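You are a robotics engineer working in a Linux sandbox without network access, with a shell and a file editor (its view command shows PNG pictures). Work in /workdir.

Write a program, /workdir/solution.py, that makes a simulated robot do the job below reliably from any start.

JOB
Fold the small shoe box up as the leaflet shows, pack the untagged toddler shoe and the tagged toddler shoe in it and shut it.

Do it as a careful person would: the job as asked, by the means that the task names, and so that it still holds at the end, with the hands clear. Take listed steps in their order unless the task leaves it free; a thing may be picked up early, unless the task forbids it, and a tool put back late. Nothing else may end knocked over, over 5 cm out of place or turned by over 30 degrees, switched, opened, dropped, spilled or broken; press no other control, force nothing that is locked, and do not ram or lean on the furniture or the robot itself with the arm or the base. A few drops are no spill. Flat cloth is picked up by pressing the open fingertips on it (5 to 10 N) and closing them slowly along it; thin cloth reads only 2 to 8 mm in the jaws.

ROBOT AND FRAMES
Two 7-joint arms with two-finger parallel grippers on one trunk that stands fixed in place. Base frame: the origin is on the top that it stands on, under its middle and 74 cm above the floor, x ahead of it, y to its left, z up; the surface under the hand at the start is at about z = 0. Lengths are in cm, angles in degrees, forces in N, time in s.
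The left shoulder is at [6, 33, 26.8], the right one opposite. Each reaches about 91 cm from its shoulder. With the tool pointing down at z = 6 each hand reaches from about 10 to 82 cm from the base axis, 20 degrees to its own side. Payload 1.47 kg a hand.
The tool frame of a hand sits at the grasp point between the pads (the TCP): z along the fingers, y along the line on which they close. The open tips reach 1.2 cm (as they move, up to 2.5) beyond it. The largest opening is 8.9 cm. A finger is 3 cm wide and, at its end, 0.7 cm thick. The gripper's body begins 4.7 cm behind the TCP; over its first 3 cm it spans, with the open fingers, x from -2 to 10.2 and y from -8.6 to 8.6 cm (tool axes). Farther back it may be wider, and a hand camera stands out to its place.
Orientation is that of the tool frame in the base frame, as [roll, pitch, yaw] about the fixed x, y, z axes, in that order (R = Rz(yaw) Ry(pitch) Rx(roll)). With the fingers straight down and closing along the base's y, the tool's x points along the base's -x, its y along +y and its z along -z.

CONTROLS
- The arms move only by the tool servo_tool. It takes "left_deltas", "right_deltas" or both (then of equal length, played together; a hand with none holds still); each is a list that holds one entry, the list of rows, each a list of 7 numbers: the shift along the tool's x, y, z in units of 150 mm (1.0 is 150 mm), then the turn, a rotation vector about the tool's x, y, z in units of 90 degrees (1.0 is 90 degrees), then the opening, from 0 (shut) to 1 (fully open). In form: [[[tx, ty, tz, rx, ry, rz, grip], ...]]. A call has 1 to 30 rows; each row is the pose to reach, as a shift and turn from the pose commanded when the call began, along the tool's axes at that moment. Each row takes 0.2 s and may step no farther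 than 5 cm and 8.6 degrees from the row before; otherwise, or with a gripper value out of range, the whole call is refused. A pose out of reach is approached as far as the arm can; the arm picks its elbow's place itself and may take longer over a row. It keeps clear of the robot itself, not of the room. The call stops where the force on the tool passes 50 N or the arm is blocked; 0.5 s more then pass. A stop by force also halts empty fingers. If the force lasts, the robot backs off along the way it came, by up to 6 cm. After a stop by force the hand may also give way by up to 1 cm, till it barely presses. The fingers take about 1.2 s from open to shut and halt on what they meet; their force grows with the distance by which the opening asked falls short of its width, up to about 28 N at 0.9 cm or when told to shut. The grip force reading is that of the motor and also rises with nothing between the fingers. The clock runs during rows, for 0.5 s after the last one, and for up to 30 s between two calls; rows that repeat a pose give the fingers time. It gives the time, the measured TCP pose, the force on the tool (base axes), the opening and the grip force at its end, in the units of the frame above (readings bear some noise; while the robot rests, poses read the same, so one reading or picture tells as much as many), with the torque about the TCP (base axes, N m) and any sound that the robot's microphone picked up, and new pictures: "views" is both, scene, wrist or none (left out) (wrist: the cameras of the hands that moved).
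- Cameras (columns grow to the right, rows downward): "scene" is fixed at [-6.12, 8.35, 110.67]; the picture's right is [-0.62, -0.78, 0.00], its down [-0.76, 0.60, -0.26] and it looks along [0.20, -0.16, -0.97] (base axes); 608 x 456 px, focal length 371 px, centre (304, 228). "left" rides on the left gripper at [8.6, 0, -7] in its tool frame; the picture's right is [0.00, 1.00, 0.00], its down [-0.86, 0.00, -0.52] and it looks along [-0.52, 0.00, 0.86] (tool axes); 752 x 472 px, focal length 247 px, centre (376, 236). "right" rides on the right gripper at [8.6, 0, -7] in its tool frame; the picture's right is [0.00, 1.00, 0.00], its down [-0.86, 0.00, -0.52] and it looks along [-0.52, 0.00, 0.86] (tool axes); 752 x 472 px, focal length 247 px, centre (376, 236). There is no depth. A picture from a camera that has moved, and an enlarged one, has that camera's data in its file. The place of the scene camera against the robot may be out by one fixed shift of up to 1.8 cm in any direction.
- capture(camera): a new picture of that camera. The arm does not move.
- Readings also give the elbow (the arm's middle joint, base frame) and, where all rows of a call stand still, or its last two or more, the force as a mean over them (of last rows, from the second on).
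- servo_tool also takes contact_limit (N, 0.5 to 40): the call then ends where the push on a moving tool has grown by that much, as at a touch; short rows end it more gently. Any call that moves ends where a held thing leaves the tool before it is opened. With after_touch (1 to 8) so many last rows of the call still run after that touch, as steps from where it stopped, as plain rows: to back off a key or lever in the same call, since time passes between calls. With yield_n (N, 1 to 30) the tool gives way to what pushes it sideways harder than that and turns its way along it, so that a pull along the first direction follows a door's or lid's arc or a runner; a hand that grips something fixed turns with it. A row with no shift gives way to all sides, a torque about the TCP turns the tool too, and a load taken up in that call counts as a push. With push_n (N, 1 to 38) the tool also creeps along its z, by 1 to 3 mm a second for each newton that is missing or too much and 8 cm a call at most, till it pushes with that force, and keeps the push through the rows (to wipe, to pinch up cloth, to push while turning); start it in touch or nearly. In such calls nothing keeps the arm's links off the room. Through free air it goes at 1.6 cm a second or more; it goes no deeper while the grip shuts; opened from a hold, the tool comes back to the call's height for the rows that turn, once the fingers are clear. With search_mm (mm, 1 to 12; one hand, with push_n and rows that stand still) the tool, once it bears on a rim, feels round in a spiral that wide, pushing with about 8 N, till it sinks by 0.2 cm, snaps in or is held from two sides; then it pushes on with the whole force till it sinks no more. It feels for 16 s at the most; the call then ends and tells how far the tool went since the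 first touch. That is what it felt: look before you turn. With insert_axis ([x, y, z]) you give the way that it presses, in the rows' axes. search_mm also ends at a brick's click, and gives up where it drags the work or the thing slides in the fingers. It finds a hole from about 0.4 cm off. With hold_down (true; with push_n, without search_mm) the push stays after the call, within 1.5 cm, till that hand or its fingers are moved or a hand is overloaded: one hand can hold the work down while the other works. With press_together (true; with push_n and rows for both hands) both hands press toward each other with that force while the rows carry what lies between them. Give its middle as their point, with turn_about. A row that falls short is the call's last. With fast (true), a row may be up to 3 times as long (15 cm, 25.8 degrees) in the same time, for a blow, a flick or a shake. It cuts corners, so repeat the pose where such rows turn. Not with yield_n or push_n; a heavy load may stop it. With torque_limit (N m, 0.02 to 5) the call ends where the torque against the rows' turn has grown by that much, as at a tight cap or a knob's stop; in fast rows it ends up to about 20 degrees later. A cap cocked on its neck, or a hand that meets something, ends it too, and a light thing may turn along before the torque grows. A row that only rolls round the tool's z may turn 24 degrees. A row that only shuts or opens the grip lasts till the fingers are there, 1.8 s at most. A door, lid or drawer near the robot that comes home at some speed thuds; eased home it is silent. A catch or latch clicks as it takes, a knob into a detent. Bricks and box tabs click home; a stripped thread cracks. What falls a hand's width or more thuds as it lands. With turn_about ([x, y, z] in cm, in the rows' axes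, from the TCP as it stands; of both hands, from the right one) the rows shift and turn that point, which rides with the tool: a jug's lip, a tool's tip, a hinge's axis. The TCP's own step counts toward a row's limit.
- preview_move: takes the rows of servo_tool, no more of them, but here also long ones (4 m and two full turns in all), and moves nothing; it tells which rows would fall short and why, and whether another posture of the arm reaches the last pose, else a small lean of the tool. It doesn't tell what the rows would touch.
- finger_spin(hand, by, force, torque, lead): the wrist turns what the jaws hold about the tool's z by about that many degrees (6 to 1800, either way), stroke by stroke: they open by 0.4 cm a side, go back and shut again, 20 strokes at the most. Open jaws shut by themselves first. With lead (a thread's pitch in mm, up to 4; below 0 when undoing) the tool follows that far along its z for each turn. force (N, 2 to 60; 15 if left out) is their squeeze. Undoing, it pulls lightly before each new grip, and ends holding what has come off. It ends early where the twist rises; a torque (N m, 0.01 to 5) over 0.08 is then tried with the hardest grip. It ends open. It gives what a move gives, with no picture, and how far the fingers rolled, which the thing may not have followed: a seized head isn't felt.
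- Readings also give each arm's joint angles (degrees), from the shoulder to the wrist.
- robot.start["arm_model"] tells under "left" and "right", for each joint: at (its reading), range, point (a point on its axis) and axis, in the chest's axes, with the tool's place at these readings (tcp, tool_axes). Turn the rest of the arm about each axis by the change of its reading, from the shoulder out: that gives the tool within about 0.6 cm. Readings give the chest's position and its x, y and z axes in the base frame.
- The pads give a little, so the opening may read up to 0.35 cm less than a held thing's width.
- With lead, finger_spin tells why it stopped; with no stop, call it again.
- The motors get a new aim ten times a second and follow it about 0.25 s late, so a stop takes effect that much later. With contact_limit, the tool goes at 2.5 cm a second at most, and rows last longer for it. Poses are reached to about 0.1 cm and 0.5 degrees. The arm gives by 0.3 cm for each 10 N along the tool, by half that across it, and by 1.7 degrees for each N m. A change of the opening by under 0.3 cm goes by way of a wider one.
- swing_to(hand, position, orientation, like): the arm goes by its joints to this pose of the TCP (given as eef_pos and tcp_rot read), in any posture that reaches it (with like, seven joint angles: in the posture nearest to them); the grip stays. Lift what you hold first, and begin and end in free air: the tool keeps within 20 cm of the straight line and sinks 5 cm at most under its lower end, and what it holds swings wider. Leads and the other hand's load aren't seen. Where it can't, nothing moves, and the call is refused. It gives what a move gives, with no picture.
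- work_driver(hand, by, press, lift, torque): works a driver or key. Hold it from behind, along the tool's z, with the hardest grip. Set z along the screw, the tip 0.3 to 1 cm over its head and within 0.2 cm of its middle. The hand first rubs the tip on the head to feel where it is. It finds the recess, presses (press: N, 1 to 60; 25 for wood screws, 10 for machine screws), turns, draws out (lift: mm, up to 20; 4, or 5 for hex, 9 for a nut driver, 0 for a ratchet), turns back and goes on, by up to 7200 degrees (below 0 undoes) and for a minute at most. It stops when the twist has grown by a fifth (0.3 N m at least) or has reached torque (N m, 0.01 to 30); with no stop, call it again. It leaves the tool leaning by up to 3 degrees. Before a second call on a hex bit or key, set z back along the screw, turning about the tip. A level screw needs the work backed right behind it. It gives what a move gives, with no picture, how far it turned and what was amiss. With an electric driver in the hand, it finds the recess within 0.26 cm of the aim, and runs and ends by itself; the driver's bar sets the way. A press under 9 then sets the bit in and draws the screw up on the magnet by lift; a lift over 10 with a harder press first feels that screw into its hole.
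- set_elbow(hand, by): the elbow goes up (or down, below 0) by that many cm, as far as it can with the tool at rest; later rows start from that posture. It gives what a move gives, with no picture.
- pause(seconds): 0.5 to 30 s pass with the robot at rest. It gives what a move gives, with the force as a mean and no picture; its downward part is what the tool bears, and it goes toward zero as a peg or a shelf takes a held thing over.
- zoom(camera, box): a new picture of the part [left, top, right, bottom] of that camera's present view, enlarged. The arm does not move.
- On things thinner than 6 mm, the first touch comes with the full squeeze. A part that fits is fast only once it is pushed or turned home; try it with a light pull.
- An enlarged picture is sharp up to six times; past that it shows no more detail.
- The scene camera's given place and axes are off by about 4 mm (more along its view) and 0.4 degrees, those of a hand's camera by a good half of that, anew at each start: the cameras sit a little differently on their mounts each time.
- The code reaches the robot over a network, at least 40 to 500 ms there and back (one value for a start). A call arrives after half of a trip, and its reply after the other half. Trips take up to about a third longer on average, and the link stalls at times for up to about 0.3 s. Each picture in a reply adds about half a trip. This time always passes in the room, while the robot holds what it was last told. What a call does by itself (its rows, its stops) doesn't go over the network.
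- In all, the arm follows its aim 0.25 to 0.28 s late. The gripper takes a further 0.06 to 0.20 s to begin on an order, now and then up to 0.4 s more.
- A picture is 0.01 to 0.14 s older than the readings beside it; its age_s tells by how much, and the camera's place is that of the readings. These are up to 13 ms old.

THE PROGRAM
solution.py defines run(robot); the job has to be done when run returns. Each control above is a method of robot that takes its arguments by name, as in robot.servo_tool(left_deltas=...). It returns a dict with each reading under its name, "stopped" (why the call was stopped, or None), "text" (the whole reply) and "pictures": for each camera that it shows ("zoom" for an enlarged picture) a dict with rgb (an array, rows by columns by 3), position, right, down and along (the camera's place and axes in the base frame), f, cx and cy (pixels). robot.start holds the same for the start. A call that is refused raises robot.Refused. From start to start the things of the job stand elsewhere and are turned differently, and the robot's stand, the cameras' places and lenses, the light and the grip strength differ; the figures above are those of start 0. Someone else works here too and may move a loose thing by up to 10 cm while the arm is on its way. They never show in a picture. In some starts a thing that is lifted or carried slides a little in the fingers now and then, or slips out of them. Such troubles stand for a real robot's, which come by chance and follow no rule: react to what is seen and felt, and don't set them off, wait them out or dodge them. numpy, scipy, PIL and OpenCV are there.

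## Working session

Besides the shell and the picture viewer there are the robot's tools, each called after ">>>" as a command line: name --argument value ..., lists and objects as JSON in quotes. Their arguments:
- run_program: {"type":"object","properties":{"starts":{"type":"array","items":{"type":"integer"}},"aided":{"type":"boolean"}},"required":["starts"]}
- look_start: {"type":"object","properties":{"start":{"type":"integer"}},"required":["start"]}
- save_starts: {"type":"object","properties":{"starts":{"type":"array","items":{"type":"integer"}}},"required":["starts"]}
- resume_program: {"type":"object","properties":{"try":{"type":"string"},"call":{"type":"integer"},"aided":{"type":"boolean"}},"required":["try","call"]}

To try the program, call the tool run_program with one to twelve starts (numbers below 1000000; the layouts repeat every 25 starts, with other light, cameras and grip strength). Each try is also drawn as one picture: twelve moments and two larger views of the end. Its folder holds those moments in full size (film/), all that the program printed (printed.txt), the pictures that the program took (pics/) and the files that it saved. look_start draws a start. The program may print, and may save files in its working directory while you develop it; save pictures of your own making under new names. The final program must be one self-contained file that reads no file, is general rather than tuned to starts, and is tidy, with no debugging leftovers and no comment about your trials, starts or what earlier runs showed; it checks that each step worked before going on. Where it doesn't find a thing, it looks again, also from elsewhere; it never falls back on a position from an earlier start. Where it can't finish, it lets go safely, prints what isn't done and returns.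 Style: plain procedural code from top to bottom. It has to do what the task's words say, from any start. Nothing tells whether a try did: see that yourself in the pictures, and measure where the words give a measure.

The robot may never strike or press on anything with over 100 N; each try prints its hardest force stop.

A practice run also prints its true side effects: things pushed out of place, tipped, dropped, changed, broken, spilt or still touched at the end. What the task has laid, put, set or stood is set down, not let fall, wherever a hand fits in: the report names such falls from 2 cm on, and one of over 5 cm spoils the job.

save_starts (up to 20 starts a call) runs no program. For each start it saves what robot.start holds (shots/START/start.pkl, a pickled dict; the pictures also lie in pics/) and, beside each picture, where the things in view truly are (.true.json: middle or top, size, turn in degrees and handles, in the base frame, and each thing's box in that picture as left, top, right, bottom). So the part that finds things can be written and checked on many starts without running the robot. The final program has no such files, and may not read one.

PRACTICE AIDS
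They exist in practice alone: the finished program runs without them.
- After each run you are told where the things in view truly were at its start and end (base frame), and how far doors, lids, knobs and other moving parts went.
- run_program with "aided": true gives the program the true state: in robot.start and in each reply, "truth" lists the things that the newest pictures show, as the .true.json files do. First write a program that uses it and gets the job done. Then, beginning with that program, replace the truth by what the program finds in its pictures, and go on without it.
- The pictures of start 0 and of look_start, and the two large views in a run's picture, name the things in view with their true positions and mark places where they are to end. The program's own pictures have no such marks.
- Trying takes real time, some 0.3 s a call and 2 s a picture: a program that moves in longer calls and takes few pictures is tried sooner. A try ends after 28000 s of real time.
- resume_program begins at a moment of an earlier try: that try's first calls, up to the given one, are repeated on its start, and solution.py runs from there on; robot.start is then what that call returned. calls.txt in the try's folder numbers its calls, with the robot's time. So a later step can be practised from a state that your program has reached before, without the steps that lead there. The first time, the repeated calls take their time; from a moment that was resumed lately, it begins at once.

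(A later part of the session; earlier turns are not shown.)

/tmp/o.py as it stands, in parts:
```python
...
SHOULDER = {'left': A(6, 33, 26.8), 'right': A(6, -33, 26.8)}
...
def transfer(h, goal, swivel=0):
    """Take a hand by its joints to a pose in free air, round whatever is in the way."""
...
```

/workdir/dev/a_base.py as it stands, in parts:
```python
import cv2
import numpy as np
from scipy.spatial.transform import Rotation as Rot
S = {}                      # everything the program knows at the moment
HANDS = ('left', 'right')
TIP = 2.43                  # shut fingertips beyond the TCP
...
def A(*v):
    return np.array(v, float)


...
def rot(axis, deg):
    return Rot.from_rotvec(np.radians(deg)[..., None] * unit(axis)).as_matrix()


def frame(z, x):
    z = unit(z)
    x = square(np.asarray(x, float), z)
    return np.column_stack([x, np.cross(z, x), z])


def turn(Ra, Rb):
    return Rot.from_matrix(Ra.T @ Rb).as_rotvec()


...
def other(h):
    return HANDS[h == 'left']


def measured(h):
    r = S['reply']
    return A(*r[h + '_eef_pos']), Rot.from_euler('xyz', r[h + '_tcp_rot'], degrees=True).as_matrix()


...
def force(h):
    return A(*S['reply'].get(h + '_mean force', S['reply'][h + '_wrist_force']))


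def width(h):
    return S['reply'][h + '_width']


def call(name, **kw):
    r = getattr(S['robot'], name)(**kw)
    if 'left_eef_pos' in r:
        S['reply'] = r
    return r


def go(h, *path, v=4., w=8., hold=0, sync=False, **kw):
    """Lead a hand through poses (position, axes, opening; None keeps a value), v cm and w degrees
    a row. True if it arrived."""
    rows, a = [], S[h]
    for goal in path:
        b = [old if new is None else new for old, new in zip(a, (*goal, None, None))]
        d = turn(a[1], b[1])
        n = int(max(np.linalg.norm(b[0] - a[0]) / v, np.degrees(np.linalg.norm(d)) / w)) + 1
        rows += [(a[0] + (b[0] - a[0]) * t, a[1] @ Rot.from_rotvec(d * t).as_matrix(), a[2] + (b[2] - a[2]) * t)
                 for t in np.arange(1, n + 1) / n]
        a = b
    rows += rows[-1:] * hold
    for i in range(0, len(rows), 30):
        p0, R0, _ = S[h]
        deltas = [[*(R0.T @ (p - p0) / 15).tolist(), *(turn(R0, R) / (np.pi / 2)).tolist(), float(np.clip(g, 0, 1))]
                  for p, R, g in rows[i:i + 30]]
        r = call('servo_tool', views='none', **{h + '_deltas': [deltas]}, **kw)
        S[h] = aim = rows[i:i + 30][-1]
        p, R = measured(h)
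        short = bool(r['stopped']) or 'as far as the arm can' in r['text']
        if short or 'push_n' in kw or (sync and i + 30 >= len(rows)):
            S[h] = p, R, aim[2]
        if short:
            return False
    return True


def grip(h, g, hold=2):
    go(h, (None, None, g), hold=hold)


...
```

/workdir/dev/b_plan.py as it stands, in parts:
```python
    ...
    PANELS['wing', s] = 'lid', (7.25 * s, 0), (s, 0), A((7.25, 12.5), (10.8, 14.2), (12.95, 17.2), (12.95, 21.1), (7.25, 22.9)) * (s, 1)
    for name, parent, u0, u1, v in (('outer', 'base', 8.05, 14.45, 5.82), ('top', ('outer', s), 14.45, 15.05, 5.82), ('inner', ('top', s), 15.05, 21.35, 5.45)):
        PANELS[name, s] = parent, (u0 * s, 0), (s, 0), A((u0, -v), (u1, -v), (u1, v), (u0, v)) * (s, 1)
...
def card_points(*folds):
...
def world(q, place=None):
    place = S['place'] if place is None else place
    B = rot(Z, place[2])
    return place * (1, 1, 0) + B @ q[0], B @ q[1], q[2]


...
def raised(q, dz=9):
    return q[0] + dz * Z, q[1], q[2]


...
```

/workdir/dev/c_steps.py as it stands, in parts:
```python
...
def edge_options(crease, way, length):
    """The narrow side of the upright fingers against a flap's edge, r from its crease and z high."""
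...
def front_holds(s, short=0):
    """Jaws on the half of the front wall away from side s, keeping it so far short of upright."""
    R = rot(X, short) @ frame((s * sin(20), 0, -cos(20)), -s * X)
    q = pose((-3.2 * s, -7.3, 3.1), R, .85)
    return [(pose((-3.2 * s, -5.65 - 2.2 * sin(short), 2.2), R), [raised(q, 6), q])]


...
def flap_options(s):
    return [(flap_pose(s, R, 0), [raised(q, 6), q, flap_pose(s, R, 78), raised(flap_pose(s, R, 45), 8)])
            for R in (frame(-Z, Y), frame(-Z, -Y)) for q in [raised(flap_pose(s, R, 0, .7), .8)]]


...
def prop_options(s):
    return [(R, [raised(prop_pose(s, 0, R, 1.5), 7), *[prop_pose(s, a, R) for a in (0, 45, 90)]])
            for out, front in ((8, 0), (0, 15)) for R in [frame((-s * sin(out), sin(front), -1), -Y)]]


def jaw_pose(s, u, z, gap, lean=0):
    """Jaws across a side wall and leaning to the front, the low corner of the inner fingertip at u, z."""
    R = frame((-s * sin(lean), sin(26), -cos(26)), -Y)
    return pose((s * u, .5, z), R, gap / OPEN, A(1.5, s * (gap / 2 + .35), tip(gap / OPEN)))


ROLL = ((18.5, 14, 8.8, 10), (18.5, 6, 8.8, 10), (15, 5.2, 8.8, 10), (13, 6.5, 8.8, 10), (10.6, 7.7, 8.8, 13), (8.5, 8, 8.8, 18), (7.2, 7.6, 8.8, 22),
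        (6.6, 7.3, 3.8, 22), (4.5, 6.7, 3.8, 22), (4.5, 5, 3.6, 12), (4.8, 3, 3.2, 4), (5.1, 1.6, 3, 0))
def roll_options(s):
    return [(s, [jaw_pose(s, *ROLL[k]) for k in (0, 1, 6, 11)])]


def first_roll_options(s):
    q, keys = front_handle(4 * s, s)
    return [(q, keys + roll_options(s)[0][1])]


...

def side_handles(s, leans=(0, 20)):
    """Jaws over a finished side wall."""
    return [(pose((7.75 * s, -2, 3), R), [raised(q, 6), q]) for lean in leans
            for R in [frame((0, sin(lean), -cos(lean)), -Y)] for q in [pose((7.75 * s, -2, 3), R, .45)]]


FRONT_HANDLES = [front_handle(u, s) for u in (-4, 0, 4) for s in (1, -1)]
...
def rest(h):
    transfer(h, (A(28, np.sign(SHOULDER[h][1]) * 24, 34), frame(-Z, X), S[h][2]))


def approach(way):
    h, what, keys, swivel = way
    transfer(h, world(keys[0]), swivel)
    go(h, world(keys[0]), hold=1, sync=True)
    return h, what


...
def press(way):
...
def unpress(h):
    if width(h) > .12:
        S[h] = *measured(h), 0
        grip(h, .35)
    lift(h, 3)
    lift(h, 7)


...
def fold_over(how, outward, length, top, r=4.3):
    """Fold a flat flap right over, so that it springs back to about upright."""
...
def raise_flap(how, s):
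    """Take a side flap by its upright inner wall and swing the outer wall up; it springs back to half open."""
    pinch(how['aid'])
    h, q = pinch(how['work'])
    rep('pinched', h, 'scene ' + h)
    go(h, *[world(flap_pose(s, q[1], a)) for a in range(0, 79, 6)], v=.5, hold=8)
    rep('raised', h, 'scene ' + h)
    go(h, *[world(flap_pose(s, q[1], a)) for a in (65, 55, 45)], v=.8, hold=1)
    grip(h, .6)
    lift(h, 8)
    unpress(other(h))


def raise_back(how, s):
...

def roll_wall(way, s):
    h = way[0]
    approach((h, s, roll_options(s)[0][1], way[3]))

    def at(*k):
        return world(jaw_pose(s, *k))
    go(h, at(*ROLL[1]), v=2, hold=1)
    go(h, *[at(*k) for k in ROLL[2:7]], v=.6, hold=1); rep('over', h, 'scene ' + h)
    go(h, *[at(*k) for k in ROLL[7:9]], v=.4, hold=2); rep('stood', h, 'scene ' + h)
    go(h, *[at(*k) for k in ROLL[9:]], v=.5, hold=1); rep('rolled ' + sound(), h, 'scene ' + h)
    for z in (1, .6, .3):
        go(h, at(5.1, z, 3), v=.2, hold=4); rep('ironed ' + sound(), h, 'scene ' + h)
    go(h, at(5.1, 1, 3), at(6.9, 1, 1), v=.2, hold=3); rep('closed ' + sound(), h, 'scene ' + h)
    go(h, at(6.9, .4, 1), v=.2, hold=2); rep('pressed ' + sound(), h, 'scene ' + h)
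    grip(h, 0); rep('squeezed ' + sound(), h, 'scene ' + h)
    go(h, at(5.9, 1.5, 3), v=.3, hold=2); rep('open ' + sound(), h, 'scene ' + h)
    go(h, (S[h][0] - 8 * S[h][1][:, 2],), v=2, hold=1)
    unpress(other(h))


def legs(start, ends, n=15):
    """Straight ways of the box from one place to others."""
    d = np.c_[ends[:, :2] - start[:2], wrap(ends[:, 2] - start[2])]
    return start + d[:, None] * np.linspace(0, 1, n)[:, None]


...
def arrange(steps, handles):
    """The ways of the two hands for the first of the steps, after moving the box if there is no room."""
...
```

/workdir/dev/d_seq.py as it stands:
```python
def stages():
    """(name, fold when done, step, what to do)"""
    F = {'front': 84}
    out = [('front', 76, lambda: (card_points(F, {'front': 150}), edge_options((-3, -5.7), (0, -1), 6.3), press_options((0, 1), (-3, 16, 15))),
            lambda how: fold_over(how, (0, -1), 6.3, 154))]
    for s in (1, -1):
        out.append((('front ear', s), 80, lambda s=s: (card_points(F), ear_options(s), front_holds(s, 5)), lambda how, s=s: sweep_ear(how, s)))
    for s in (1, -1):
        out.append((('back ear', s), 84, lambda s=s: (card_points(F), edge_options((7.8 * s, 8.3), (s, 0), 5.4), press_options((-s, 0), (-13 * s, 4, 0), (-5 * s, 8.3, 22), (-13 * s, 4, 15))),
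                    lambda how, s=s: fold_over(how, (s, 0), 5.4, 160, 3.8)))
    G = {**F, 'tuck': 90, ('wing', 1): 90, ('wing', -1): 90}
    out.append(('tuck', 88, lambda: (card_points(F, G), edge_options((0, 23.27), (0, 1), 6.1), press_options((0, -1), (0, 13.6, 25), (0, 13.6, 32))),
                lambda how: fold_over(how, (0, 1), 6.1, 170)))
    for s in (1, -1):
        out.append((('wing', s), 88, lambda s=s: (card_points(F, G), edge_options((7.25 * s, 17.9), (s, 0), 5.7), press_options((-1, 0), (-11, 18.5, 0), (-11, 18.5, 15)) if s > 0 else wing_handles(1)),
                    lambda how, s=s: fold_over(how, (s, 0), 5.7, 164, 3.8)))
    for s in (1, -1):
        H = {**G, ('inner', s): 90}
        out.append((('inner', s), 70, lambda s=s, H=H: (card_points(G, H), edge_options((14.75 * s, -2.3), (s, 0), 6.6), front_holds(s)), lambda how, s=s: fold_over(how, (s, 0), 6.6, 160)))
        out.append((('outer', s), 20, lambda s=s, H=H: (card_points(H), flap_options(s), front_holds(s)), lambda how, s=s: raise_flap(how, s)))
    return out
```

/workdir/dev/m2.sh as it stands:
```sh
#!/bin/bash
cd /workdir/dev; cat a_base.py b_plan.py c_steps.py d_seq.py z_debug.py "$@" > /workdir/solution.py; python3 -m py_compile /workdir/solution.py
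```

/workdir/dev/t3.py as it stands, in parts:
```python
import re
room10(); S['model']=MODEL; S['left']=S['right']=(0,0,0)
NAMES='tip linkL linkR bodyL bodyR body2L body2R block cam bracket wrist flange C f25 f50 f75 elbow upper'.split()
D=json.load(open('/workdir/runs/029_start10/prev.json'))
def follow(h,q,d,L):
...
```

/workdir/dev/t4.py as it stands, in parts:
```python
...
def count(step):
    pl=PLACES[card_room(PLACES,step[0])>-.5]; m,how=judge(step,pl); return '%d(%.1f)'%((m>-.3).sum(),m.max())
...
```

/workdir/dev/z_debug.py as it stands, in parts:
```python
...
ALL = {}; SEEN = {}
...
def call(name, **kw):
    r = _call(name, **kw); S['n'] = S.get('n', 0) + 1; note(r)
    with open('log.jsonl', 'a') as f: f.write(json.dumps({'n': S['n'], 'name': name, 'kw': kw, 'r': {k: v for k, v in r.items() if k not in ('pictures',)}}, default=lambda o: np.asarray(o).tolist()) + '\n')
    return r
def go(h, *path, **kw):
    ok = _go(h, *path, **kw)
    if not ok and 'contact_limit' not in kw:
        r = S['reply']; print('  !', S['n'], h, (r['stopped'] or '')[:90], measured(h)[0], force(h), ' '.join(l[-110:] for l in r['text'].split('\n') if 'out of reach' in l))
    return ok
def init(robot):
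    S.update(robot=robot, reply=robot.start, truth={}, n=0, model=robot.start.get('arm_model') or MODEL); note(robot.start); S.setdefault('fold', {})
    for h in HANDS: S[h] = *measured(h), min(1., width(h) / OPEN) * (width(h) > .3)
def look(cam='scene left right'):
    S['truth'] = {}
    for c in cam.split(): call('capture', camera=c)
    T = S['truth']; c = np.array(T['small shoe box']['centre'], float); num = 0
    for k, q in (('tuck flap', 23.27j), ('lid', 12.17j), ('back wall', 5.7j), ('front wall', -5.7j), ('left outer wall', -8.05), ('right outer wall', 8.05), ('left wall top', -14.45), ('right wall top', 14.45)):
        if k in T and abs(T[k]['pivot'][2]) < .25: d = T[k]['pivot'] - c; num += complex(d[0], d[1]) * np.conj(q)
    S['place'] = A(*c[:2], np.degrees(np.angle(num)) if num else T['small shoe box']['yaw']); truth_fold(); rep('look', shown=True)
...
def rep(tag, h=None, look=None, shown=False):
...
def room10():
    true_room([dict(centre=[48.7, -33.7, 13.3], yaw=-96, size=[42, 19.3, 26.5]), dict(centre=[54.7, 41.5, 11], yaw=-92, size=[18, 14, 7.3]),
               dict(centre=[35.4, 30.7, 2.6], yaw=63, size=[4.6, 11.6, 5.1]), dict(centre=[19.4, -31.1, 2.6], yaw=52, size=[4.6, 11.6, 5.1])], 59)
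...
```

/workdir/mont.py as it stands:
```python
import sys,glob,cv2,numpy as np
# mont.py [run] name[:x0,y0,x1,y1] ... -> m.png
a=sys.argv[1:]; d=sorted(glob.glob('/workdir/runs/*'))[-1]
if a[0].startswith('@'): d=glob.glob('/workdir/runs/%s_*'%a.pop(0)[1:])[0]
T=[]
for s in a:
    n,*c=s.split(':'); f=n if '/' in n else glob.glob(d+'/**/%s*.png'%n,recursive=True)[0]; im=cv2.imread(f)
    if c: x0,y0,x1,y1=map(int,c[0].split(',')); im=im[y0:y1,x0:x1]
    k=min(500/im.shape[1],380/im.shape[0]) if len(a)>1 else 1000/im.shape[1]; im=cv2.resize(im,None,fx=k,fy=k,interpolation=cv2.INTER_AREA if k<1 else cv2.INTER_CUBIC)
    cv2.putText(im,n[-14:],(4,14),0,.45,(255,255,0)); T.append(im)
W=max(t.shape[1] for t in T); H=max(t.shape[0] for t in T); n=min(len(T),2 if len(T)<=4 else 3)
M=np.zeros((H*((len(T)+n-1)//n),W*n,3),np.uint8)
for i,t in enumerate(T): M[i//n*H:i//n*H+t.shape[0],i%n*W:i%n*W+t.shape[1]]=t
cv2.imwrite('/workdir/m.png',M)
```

```bash
cd /workdir/dev
python3 - <<'EOF'
import json
L=[json.loads(l) for l in open('/workdir/runs/047_start10/log.jsonl')]
for e in L:
    if e['n']==27: print([(k,v) for k,v in e['r'].items() if 'click' in str(v) and k!='text'], list(e['r']))
L=[json.loads(l) for l in open('/workdir/runs/046_start10/log.jsonl')]
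for e in L:
    if e['n']==18: print(e['r']['stopped'])
s=open('a_base.py').read()
s=s.replace("""        S['reply'] = r
    return r
""","""        S['reply'] = r
        S['clicks'] += sum(line.count('click') for line in r['text'].split('\\n') if line.startswith('heard'))
    return r
""")
i=s.index("    for i in range(0, len(rows), 30):"); j=s.index("def grip(")
s=s[:i]+'''    while rows:
        p0, R0, _ = S[h]
        deltas = [[*(R0.T @ (p - p0) / 15).tolist(), *(turn(R0, R) / (np.pi / 2)).tolist(), float(np.clip(g, 0, 1))]
                  for p, R, g in rows[:30]]
        r = call('servo_tool', views='none', **{h + '_deltas': [deltas]}, **kw)
        why = r['stopped'] or ''
        if 'held thing left' in why and not loaded:
            rows = rows[max(int(re.search(r'row (\\d+)', why)[1]) - 2, 0):]
            S[h] = *measured(h), rows[0][2]
            continue
        S[h], rows = rows[:30][-1], rows[30:]
        short = bool(why) or 'as far as the arm can' in r['text']
        if short or 'push_n' in kw or (sync and not rows):
            S[h] = *measured(h), S[h][2]
        if short:
            return False
    return True


'''+s[j:]
s=s.replace("hold=0, sync=False, **kw","hold=0, sync=False, loaded=False, **kw").replace("import cv2\n","import re\n\nimport cv2\n")
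open('a_base.py','w').write(s)
s=open('z_debug.py').read()
s=s.replace("truth={}, n=0,","truth={}, n=0, clicks=0,")
open('z_debug.py','w').write(s)
s=open('b_plan.py').read()
s=s.replace("14.45, 15.05, 5.82), ('inner', ('top', s), 15.05, 21.35","14.45, 14.92, 5.82), ('inner', ('top', s), 14.92, 21.3")
open('b_plan.py','w').write(s)
s=open('c_steps.py').read()
i=s.index("def roll_wall("); j=s.index("def legs(")
s=s[:i]+'''def roll_wall(way, s):
    """Roll the inner wall over the ears, close the jaws on it and press the tabs home with the palm."""
    h, clicks = way[0], S['clicks']
    approach((h, s, roll_options(s)[0][1], way[3]))

    def at(*k):
        return world(jaw_pose(s, *k))
    go(h, at(*ROLL[1]), v=2, hold=1)
    go(h, *[at(*k) for k in ROLL[2:7]], v=.6, hold=1); rep('over', h, 'scene ' + h)
    go(h, *[at(*k) for k in ROLL[7:9]], v=.4, hold=2)
    go(h, *[at(*k) for k in ROLL[9:]], v=.5, hold=1); rep('rolled', h, 'scene ' + h)
    go(h, at(7.25, 1.3, .5), v=.2, hold=4)
    for z in np.arange(.5, -1, -.3):
        go(h, at(7.25, z, .5), v=.15, hold=2)
        if force(h)[2] > (20 if S['clicks'] > clicks + 1 else 30):
            break
    rep('pressed %.1f clicks %d' % (z, S['clicks'] - clicks), h, 'scene ' + h)
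    go(h, at(7.25, 1.1, .5), at(6.4, 1.5, 2.2), v=.3, hold=2)
    go(h, (S[h][0] - 8 * S[h][1][:, 2],), v=2, hold=1)
    unpress(other(h))
    return S['clicks'] > clicks


'''+s[j:]
s=s.replace("def side_handles(s, leans=(0, 20)):","def side_handles(s, leans=(15, 25)):")
s=s.replace("for R in (frame(-Z, Y), frame(-Z, -Y)) for q in [raised(flap_pose","for R in [frame(-Z, -Y), frame(-Z, Y)][:1 + (s > 0)] for q in [raised(flap_pose")
s=s.replace("    rep('pinched', h, 'scene ' + h)\n","").replace("    rep('raised', h, 'scene ' + h)\n","")
s=s.replace('''    if width(h) > .12:
        S[h] = *measured(h), 0
        grip(h, .35)''','''    if width(h) > .12:
        S[h] = *measured(h), 0
        grip(h, .3)''')
open('c_steps.py','w').write(s)
s=open('d_seq.py').read()
i=s.index("    for s in (1, -1):\n        H =")
s=s[:i]+'''    for s in (1, -1):
        H = {**G, ('inner', s): 90}
        out.append((('inner', s), 70, lambda s=s, H=H: (card_points(G, H), edge_options((14.7 * s, -2.3), (s, 0), 6.65), front_holds(s)), lambda how, s=s: fold_over(how, (s, 0), 6.65, 160)))
        out.append((('outer', s), 20, lambda s=s, H=H: (card_points(H), flap_options(s), front_holds(s)), lambda how, s=s: raise_flap(how, s)))
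        H = {**G, ('inner', s): 45, ('outer', s): 40}
        if s > 0:
            out.append((('top', s), 85, lambda H=H: (card_points(*[{**H, 'back': a, 'lid': b} for a, b in ((0, 0), (15, 0), (45, -23), (90, -23))]), first_roll_options(1), prop_options(-1)), first_side))
            G = {**G, 'back': 87, 'lid': -25, ('outer', s): 90, ('top', s): 90, ('inner', s): 90}
        else:
            out.append((('top', s), 85, lambda H=H: (card_points(H), roll_options(-1), side_handles(1)), second_side))
    return out


def first_side(how):
    raise_back(how, -1)
    S['fold'].update(back=90, lid=-23)
    roll_wall(how['work'], 1)


def second_side(how):
    press(how['aid'])
    roll_wall(how['work'], -1)
'''
s=s.replace("lambda: (card_points(F, G)","lambda G=G: (card_points(F, G)").replace("lambda s=s: (card_points(F, G)","lambda s=s, G=G: (card_points(F, G)").replace("lambda s=s, H=H: (card_points(G, H)","lambda s=s, G=G, H=H: (card_points(G, H)")
open('d_seq.py','w').write(s)
EOF
cat > e27.py <<'EOF'
def val(name):
    F=S['fold']
    if name[0]=='inner': return F.get(name,0)+F.get(('top',name[1]),0)+99*(F.get(('outer',name[1]),0)>20)
    if name[0]=='top': return min(F.get((k,name[1]),0) for k in ('outer','top','inner'))
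    return F.get(name,0)
def work(todo):
    for i,(name,least,step,do) in enumerate(todo):
        for attempt in range(2):
            if val(name)>=least: break
            print('>',name,S['n'])
            do(arrange([t[2]() for t in todo[i:i+3]],FRONT_HANDLES)); look()
def run(robot):
    init(robot); room10(); F=S['fold']; look()
    work(stages())
    for h in HANDS: rest(h)
    print('END',S['n'])
    look()
EOF
./m2.sh e27.py
```

```text
[('heard', 'click, click')] ['stopped', 'text', 't', 'left_eef_pos', 'left_tcp_rot', 'left_wrist_force', 'left_mean force', 'left_wrist_torque', 'left_width', 'left_gripper_force', 'left_joint angles', 'left_elbow', 'right_eef_pos', 'right_tcp_rot', 'right_wrist_force', 'right_mean force', 'right_wrist_torque', 'right_width', 'right_gripper_force', 'right_joint angles', 'right_elbow', "left joints allow a turn about the tool's z of", 'chest position', 'chest axes', 'heard', 'truth']
stopped in row 5 (left hand): the held thing left the tool; the commanded pose is now the measured one
```

>>> resume_program --try "041_start10" --call 386 --aided true

```text
start 10: the program ran to its end; ended at 1358 s after 360 calls; force stops 0; side effects: none; picture: runs/048_start10/film.png
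truly, at the start (base frame, cm): small shoe box middle [17.3, 7.3, 0.1], turned -100.0 degrees; untagged toddler shoe middle [35.4, 30.7, 2.6], turned 63.0 degrees; small shoe box inside top [17.7, 7.3, 0.2], turned -100.0 degrees; tagged toddler shoe middle [19.4, -31.1, 2.6], turned 52.0 degrees; small shoe box tuck flap middle [43.0, 2.8, 0.1], turned to -0.0 degrees (shut 90.0, open 0.0); small shoe box right lid wing middle [33.1, -5.3, 0.1], turned to 0.0 degrees (shut 90.0, open 0.0); small shoe box lid middle [34.7, 4.3, 0.1], turned to -0.0 degrees (shut 90.0, open 0.0); box leaflet middle [48.7, -33.7, 13.3], turned -96.0 degrees; small shoe box right back ear middle [24.1, -4.4, 0.1], turned to 0.0 degrees (shut 90.0, open 0.0); small shoe box left lid wing middle [36.5, 13.7, 0.1], turned to 0.0 degrees (shut 90.0, open 0.0); packed blue carton middle [54.7, 41.5, 11.0], turned -92.0 degrees; small shoe box back wall middle [26.1, 5.8, 0.1], turned to -0.0 degrees (shut 90.0, open 0.0); small shoe box left back ear middle [27.7, 16.0, 0.1], turned to 0.0 degrees (shut 90.0, open 0.0); packed blue carton middle [54.5, 42.0, 3.7], turned -87.0 degrees; small shoe box left inner wall middle [20.5, 25.2, 0.1], turned to 0.0 degrees (shut 90.0, open 0.0); small shoe box right outer wall middle [15.3, -3.8, 0.1], turned to -0.0 degrees (shut 90.0, open 0.0)
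truly, at the end (base frame, cm): small shoe box middle [34.7, 12.2, 0.1], turned 70.0 degrees; untagged toddler shoe middle [35.4, 30.7, 2.6], turned 63.0 degrees; small shoe box inside top [34.3, 12.3, 0.2], turned 70.0 degrees; tagged toddler shoe middle [19.4, -31.1, 2.6], turned 52.0 degrees; small shoe box tuck flap middle [27.4, 14.9, 17.5], turned to 98.4 degrees (shut 90.0, open 0.0); small shoe box right lid wing middle [31.2, 21.0, 12.7], turned to 95.6 degrees (shut 90.0, open 0.0); small shoe box lid middle [26.8, 15.2, 11.6], turned to -16.4 degrees (shut 90.0, open 0.0); small shoe box left lid wing middle [26.4, 7.9, 12.7], turned to 96.4 degrees (shut 90.0, open 0.0); small shoe box right wall top middle [37.5, 19.6, 6.5], turned to 85.4 degrees (shut 90.0, open 0.0); small shoe box right back ear middle [34.2, 20.8, 3.4], turned to 89.5 degrees (shut 90.0, open 0.0); small shoe box back wall middle [29.1, 14.3, 3.3], turned to 84.1 degrees (shut 90.0, open 0.0); small shoe box right inner wall middle [37.4, 19.3, 3.4], turned to 94.0 degrees (shut 90.0, open 0.0); small shoe box right outer wall middle [37.5, 19.8, 3.3], turned to 89.6 degrees (shut 90.0, open 0.0); small shoe box left wall top middle [32.0, 4.8, 6.5], turned to 87.3 degrees (shut 90.0, open 0.0); box leaflet middle [48.7, -33.7, 13.3], turned -96.0 degrees; small shoe box left back ear middle [28.7, 6.1, 3.4], turned to 89.5 degrees (shut 90.0, open 0.0)
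truly, parts that move: small shoe box tuck flap turns from 90 (shut) to 0 (open) degrees: -0 at the start, -0 to 172 on the way, 98.4 at the end; small shoe box right lid wing turns from 90 (shut) to 0 (open) degrees: 0 at the start, 0 to 166.8 on the way, 95.6 at the end; small shoe box lid turns from 90 (shut) to 0 (open) degrees: -0 at the start, -32.2 to 0.1 on the way, -16.4 at the end; small shoe box right back ear turns from 90 (shut) to 0 (open) degrees: 0 at the start, 0 to 91.3 on the way, 89.5 at the end; small shoe box left lid wing turns from 90 (shut) to 0 (open) degrees: 0 at the start, -0.1 to 167.7 on the way, 96.4 at the end; small shoe box back wall turns from 90 (shut) to 0 (open) degrees: -0 at the start, -0.2 to 89.7 on the way, 84.1 at the end; small shoe box left back ear turns from 90 (shut) to 0 (open) degrees: 0 at the start, 0 to 102 on the way, 89.5 at the end; small shoe box left inner wall turns from 90 (shut) to 0 (open) degrees: 0 at the start, -0.1 to 152.3 on the way, 92 at the end
 3 look fw=85 lbe=93 lfe=89 rbe=91 rfe=90 box[35.0, 13.9, 0.1] -170.0
> tuck 3
route -99.0 > 0.7 [array([  28.,   14., -170.])]
 16 look box[28.0, 14.0, 0.1] -170.0
margin [0.71] ('right', 0) ('left', -30)
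 55 look tf=103
> ('wing', 1) 55
margin [2.13] ('right', 0) ('left', -30)
 86 look rlw=96 box[28.3, 14.0, 0.1] -170.0
> ('wing', -1) 86
margin [1.06] ('left', 0) ('right', 0)
116 look llw=97 rlw=90
> ('inner', 1) 116
margin [0.75] ('right', 30) ('left', 0)
146 look riw=87 rwt=3 box[28.8, 14.0, 0.1] -170.0
> ('outer', 1) 146
margin [1.42] ('right', 0) ('left', 0)
175 look riw=44 row=39 rwt=1
> ('top', 1) 175
route -99.0 > 2.0 [array([ 40.,  12., 130.])]
190 look box[40.0, 12.1, 0.1] 130.0
margin [1.74] ('left', 0) ('right', 0)
212 down p[-7.85 3.81 6.42] F[-3.4 2.7 12.3] w0.02 bw=90 fw=90 llw=129 lid=-32 box[40.2, 12.3, 0.1] 131.0
223 over p[11.81 1.92 6.4 ] F[ 0.7 -0.7 0.6] w8.85 riw=74 rlw=146 row=82 rwt=5
227 rolled p[6.97 1.86 2.26] F[-0.7 1.1 0.8] w3.05 fw=85 riw=141 rlw=96 row=90 rwt=13 box[40.1, 12.5, 0.1] 132.0
234 pressed -0.1 clicks 2 p[7.7 1.66 1.24] F[ 5.4 5.4 21.3] w0.72 bw=84 lbe=95 llw=127 lid=-25 riw=92 rwt=88 box[40.4, 12.4, 0.1] 132.0
243 look lbe=91 llw=97 lid=-17 rbe=90 tf=98 box[39.0, 11.8, 0.1] 124.0
> ('inner', -1) 243
route -0.7 > 2.0 [array([34., 12., 70.])]
258 look fw=90 box[34.1, 12.0, 0.1] 70.0
margin [3.] ('right', 0) ('left', 0)
285 look liw=87 lwt=5 box[34.4, 12.1, 0.1] 70.0
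> ('outer', -1) 285
margin [3.] ('right', 0) ('left', 0)
312 look liw=42 low=38 lwt=3
> ('top', -1) 312
route 0.5 > 0.5 [array([34., 12., 70.])]
margin [0.46] ('right', 0) ('left', 0)
329 over p[-11.86  1.93  6.35] F[0.1 0.1 0.3] w8.85 liw=70 llw=137 low=84 lwt=7
333 rolled p[-6.93 1.86 2.26] F[ 0.5 -0.3 0.6] w3.07 liw=138 llw=96 low=90 lwt=16
345 pressed -0.7 clicks 2 p[-7.52 1.64 1.2 ] F[-9.3 4.6 29.7] w0.65 liw=92 lwt=88 box[34.8, 12.3, 0.1] 70.0
355 look lbe=90 rwt=85
END 357
360 look
```

```bash
cd /workdir/dev && sed -i "s/    S\['clicks'\] += sum.*/    S['clicks'] += r.get('heard', '').count('click')/" a_base.py && sed -i "s/out.append((('top', s), 85/out.append((('top', s), 80/" d_seq.py
cat > e28.py <<'EOF'
def run(robot):
    init(robot); room10(); F=S['fold']; look(); h='right'
    o=ALL['tagged toddler shoe']; print({k:v for k,v in o.items()})
    c=A(*o['centre'][:2],0); a=rot(Z,o['yaw'])@Y; n=np.cross(Z,a)
    if a@(c-SHOULDER[h])<0: a=-a
    R=frame(-Z,a); print('a',a)
    transfer(h,(c+14*Z-a*2,R,1)); call('capture',camera=h)
    go(h,(c+10*Z-a*0+n*7,R,1),hold=1); call('capture',camera=h)
    go(h,(c+10*Z,R,1),hold=1)
    for l in (-4.3,-2,0.5,3.5):
        out=[]
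        for z in (4.4,3.6,2.6,1.5,.4):
            go(h,(c+a*l+(z+2.4)*Z,R,.75),v=2,hold=1); grip(h,0,3); out.append('%.1f:%.2f(%.1f)'%(z,width(h),force(h)[2])); grip(h,.75)
        print(l,*out); go(h,(c+a*l+9*Z,R,.75),v=2)
    out=[]
    for l in (-6.5,-4,-1.5,1,3.5,6):
        go(h,(c+a*l+8.5*Z,R,0),v=2,hold=3); go(h,(c+a*l+3*Z,R,0),v=.3,contact_limit=3); out.append('%.1f:%.2f'%(l,measured(h)[0][2]-TIP)); go(h,(c+a*l+8.5*Z,R,0),v=2)
    print('top',*out); look(); print(ALL['tagged toddler shoe'])
EOF
./m2.sh e28.py
```

```text
(no output)
```

>>> resume_program --try "048_start10" --call 746 --aided true

```text
start 10: the program ran to its end; ended at 1497 s after 94 calls; force stops 4, the hardest at 69 N; side effects: none; picture: runs/049_start10/film.png
truly, at the start (base frame, cm): small shoe box middle [17.3, 7.3, 0.1], turned -100.0 degrees; untagged toddler shoe middle [35.4, 30.7, 2.6], turned 63.0 degrees; small shoe box inside top [17.7, 7.3, 0.2], turned -100.0 degrees; tagged toddler shoe middle [19.4, -31.1, 2.6], turned 52.0 degrees; small shoe box tuck flap middle [43.0, 2.8, 0.1], turned to -0.0 degrees (shut 90.0, open 0.0); small shoe box right lid wing middle [33.1, -5.3, 0.1], turned to 0.0 degrees (shut 90.0, open 0.0); small shoe box lid middle [34.7, 4.3, 0.1], turned to -0.0 degrees (shut 90.0, open 0.0); box leaflet middle [48.7, -33.7, 13.3], turned -96.0 degrees; small shoe box right back ear middle [24.1, -4.4, 0.1], turned to 0.0 degrees (shut 90.0, open 0.0); small shoe box left lid wing middle [36.5, 13.7, 0.1], turned to 0.0 degrees (shut 90.0, open 0.0); packed blue carton middle [54.7, 41.5, 11.0], turned -92.0 degrees; small shoe box back wall middle [26.1, 5.8, 0.1], turned to -0.0 degrees (shut 90.0, open 0.0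); small shoe box left back ear middle [27.7, 16.0, 0.1], turned to 0.0 degrees (shut 90.0, open 0.0); packed blue carton middle [54.5, 42.0, 3.7], turned -87.0 degrees; small shoe box left inner wall middle [20.5, 25.2, 0.1], turned to 0.0 degrees (shut 90.0, open 0.0); small shoe box right outer wall middle [15.3, -3.8, 0.1], turned to -0.0 degrees (shut 90.0, open 0.0)
truly, at the end (base frame, cm): small shoe box middle [34.5, 12.2, 0.1], turned 77.0 degrees; untagged toddler shoe middle [35.4, 30.7, 2.6], turned 63.0 degrees; small shoe box inside top [34.1, 12.3, 0.2], turned 77.0 degrees; tagged toddler shoe middle [19.6, -30.9, 2.6], turned 53.0 degrees; box leaflet middle [48.7, -33.7, 13.3], turned -96.0 degrees; small shoe box right inner wall middle [37.4, 24.8, 8.0], turned to 45.7 degrees (shut 90.0, open 0.0); small shoe box right lid wing middle [20.1, 23.0, 6.7], turned to 89.8 degrees (shut 90.0, open 0.0); small shoe box tuck flap middle [13.8, 17.0, 8.2], turned to 99.8 degrees (shut 90.0, open 0.0); small shoe box right back ear middle [29.2, 21.3, 3.8], turned to 92.7 degrees (shut 90.0, open 0.0); small shoe box right wall top middle [37.4, 24.7, 4.7], turned to 1.3 degrees (shut 90.0, open 0.0); small shoe box lid middle [18.1, 16.0, 4.3], turned to -15.8 degrees (shut 90.0, open 0.0); small shoe box right outer wall middle [36.8, 22.3, 2.3], turned to 44.0 degrees (shut 90.0, open 0.0); small shoe box left lid wing middle [16.9, 9.1, 6.7], turned to 96.4 degrees (shut 90.0, open 0.0); small shoe box right front ear middle [39.8, 19.3, 3.5], turned to 83.7 degrees (shut 90.0, open 0.0); small shoe box back wall middle [26.1, 14.1, 1.6], turned to 28.1 degrees (shut 90.0, open 0.0); small shoe box left inner wall middle [32.3, 2.8, 7.3], turned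 to 64.9 degrees (shut 90.0, open 0.0)
truly, parts that move: small shoe box tuck flap turns from 90 (shut) to 0 (open) degrees: -0 at the start, -0 to 172 on the way, 99.8 at the end; small shoe box right lid wing turns from 90 (shut) to 0 (open) degrees: 0 at the start, 0 to 166.9 on the way, 89.8 at the end; small shoe box lid turns from 90 (shut) to 0 (open) degrees: -0 at the start, -34.2 to 0.1 on the way, -15.8 at the end; small shoe box right back ear turns from 90 (shut) to 0 (open) degrees: 0 at the start, 0 to 159.2 on the way, 92.7 at the end; small shoe box left lid wing turns from 90 (shut) to 0 (open) degrees: 0 at the start, -0.1 to 168.1 on the way, 96.4 at the end; small shoe box back wall turns from 90 (shut) to 0 (open) degrees: -0 at the start, -0.2 to 80 on the way, 28.1 at the end; small shoe box left back ear turns from 90 (shut) to 0 (open) degrees: 0 at the start, 0 to 100.5 on the way, 89.9 at the end; small shoe box left inner wall turns from 90 (shut) to 0 (open) degrees: 0 at the start, -0.1 to 155.9 on the way, 64.9 at the end
)
  ! 54 right  [ 19.94 -30.57   8.36] [-0.1 -0.1  0.1] r as the arm can: row 1 (row 1: joint 2, 4 at its end (1 is at the shoulder); short by 1.8 cm and 1.0 degrees)
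0.5 4.4:0.01(0.1) 3.6:0.00(0.2) 2.6:0.00(-0.1) 1.5:0.01(0.0) 0.4:0.00(-0.0)
  ! 57 right  [ 20.04 -30.82   8.65] [-0.3 -0.1 -0.6] r as the arm can: row 1 (row 1: joint 2, 4 at its end (1 is at the shoulder); short by 0.7 cm and 1.0 degrees)
  ! 64 right  [ 22.36 -33.16   6.09] [0.6 0.3 0.1] r as the arm can: row 1 (row 1: joint 2, 4 at its end (1 is at the shoulder); short by 1.1 cm and 0.0 degrees)
  ! 67 right  [ 22.42 -33.16   5.94] [ 0.1  0.1 -0.1] r as the arm can: row 1 (row 1: joint 2, 4 at its end (1 is at the shoulder); short by 1.0 cm and 0.0 degrees)
  ! 70 right  [ 22.55 -33.15   5.25] [ 0.2 -0.8 -0.4] r as the arm can: row 1 (row 1: joint 2, 4 at its end (1 is at the shoulder); short by 0.9 cm and 1.0 degrees)
3.5 4.4:0.00(8.2) 3.6:2.97(0.8) 2.6:2.94(0.0) 1.5:2.97(0.3) 0.4:3.14(0.2)
  ! 74 right  [ 20.53 -31.76   9.11] [ 0.3 -0.3 -0.2] r as the arm can: row 2 (row 2: joint 2, 4 at its end (1 is at the shoulder); short by 1.0 cm and 0.0 degrees)
  ! 76 right  [ 20.25 -31.4    9.01] [-0.2  0.3 -0.4] r as the arm can: row 1 (row 1: joint 2, 4 at its end (1 is at the shoulder); short by 1.7 cm and 0.0 degrees)
  ! 77 right  [ 20.12 -31.23   9.1 ] [-1.6 -0.4 -0.2] r as the arm can: row 1 (row 1: joint 2, 4 at its end (1 is at the shoulder); short by 1.4 cm and 0.0 degrees)
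  ! 79 right  [ 19.99 -30.89   8.99] [ 0.4  0.3 -0.6] r as the arm can: row 1 (row 1: joint 2, 4 at its end (1 is at the shoulder); short by 1.3 cm and 1.0 degrees)
  ! 80 right  [ 19.93 -30.82   9.07] [0.4 0.5 0.2] r as the arm can: row 1 (row 1: joint 2, 4 at its end (1 is at the shoulder); short by 1.9 cm and 1.0 degrees)
  ! 82 right  [ 19.9  -30.7    8.86] [-0.2 -0.2  0.5] r as the arm can: row 1 (row 1: joint 2, 4 at its end (1 is at the shoulder); short by 1.8 cm and 2.0 degrees)
  ! 83 right  [ 20.09 -30.93   8.84] [ 0.6  0.7 -0.1] r as the arm can: row 1 (row 1: joint 2, 4 at its end (1 is at the shoulder); short by 0.8 cm and 2.0 degrees)
  ! 85 right  [ 20.29 -31.21   8.58] [-0.3 -0.3 -0.1] r as the arm can: row 1 (row 1: joint 2, 4 at its end (1 is at the shoulder); short by 0.6 cm and 1.0 degrees)
top -6.5:6.56 -4.0:6.53 -1.5:6.44 1.0:6.15 3.5:4.81 6.0:4.96
 94 look 
{'name': 'tagged toddler shoe', 'centre': [19.6, -30.9, 2.6], 'size': [4.6, 11.6, 5.1], 'yaw': 53.0, 'tilt': 0, 'foot_top_z': [0.0, 5.1]}
```

```bash
cd /workdir && head -c 1500 runs/049_start10/printed.txt | grep -v '^  !' | cut -c1-300; grep -E '^-?[0-9.]+ 4.4' runs/049_start10/printed.txt; ls runs/049_start10/pics | grep png | tail -9; python3 mont.py $(ls runs/049_start10/pics/*right.png | tail -3 | head -2) runs/043_start10/pics/553_left.png:0,0,300,200 runs/041_start10/pics/624_right.png:450,300,752,472
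```

```text
 3 look bw=28 liw=65 llw=96 lid=-16 rbe=93 rfe=84 riw=46 rlw=90 row=44 tf=100 box[34.5, 12.2, 0.1] 77.0
{'name': 'tagged toddler shoe', 'centre': [19.4, -31.1, 2.6], 'size': [4.6, 11.6, 5.1], 'yaw': 52.0, 'tilt': 0, 'foot_top_z': [0.0, 5.1]}
a [ 0.79 -0.62 -0.  ]
-4.3 4.4:0.00(0.1) 3.6:0.01(-0.0) 2.6:0.00(0.0) 1.5:0.00(-0.1) 0.4:0.00(-0.3)
-4.3 4.4:0.00(0.1) 3.6:0.01(-0.0) 2.6:0.00(0.0) 1.5:0.00(-0.1) 0.4:0.00(-0.3)
-2 4.4:0.00(0.1) 3.6:0.01(-0.1) 2.6:0.00(0.2) 1.5:0.01(0.1) 0.4:0.01(0.1)
0.5 4.4:0.01(0.1) 3.6:0.00(0.2) 2.6:0.00(-0.1) 1.5:0.01(0.0) 0.4:0.00(-0.0)
3.5 4.4:0.00(8.2) 3.6:2.97(0.8) 2.6:2.94(0.0) 1.5:2.97(0.3) 0.4:3.14(0.2)
810_right.png
811_scene.png
812_left.png
813_right.png
816_right.png
818_right.png
903_scene.png
904_left.png
905_right.png
```

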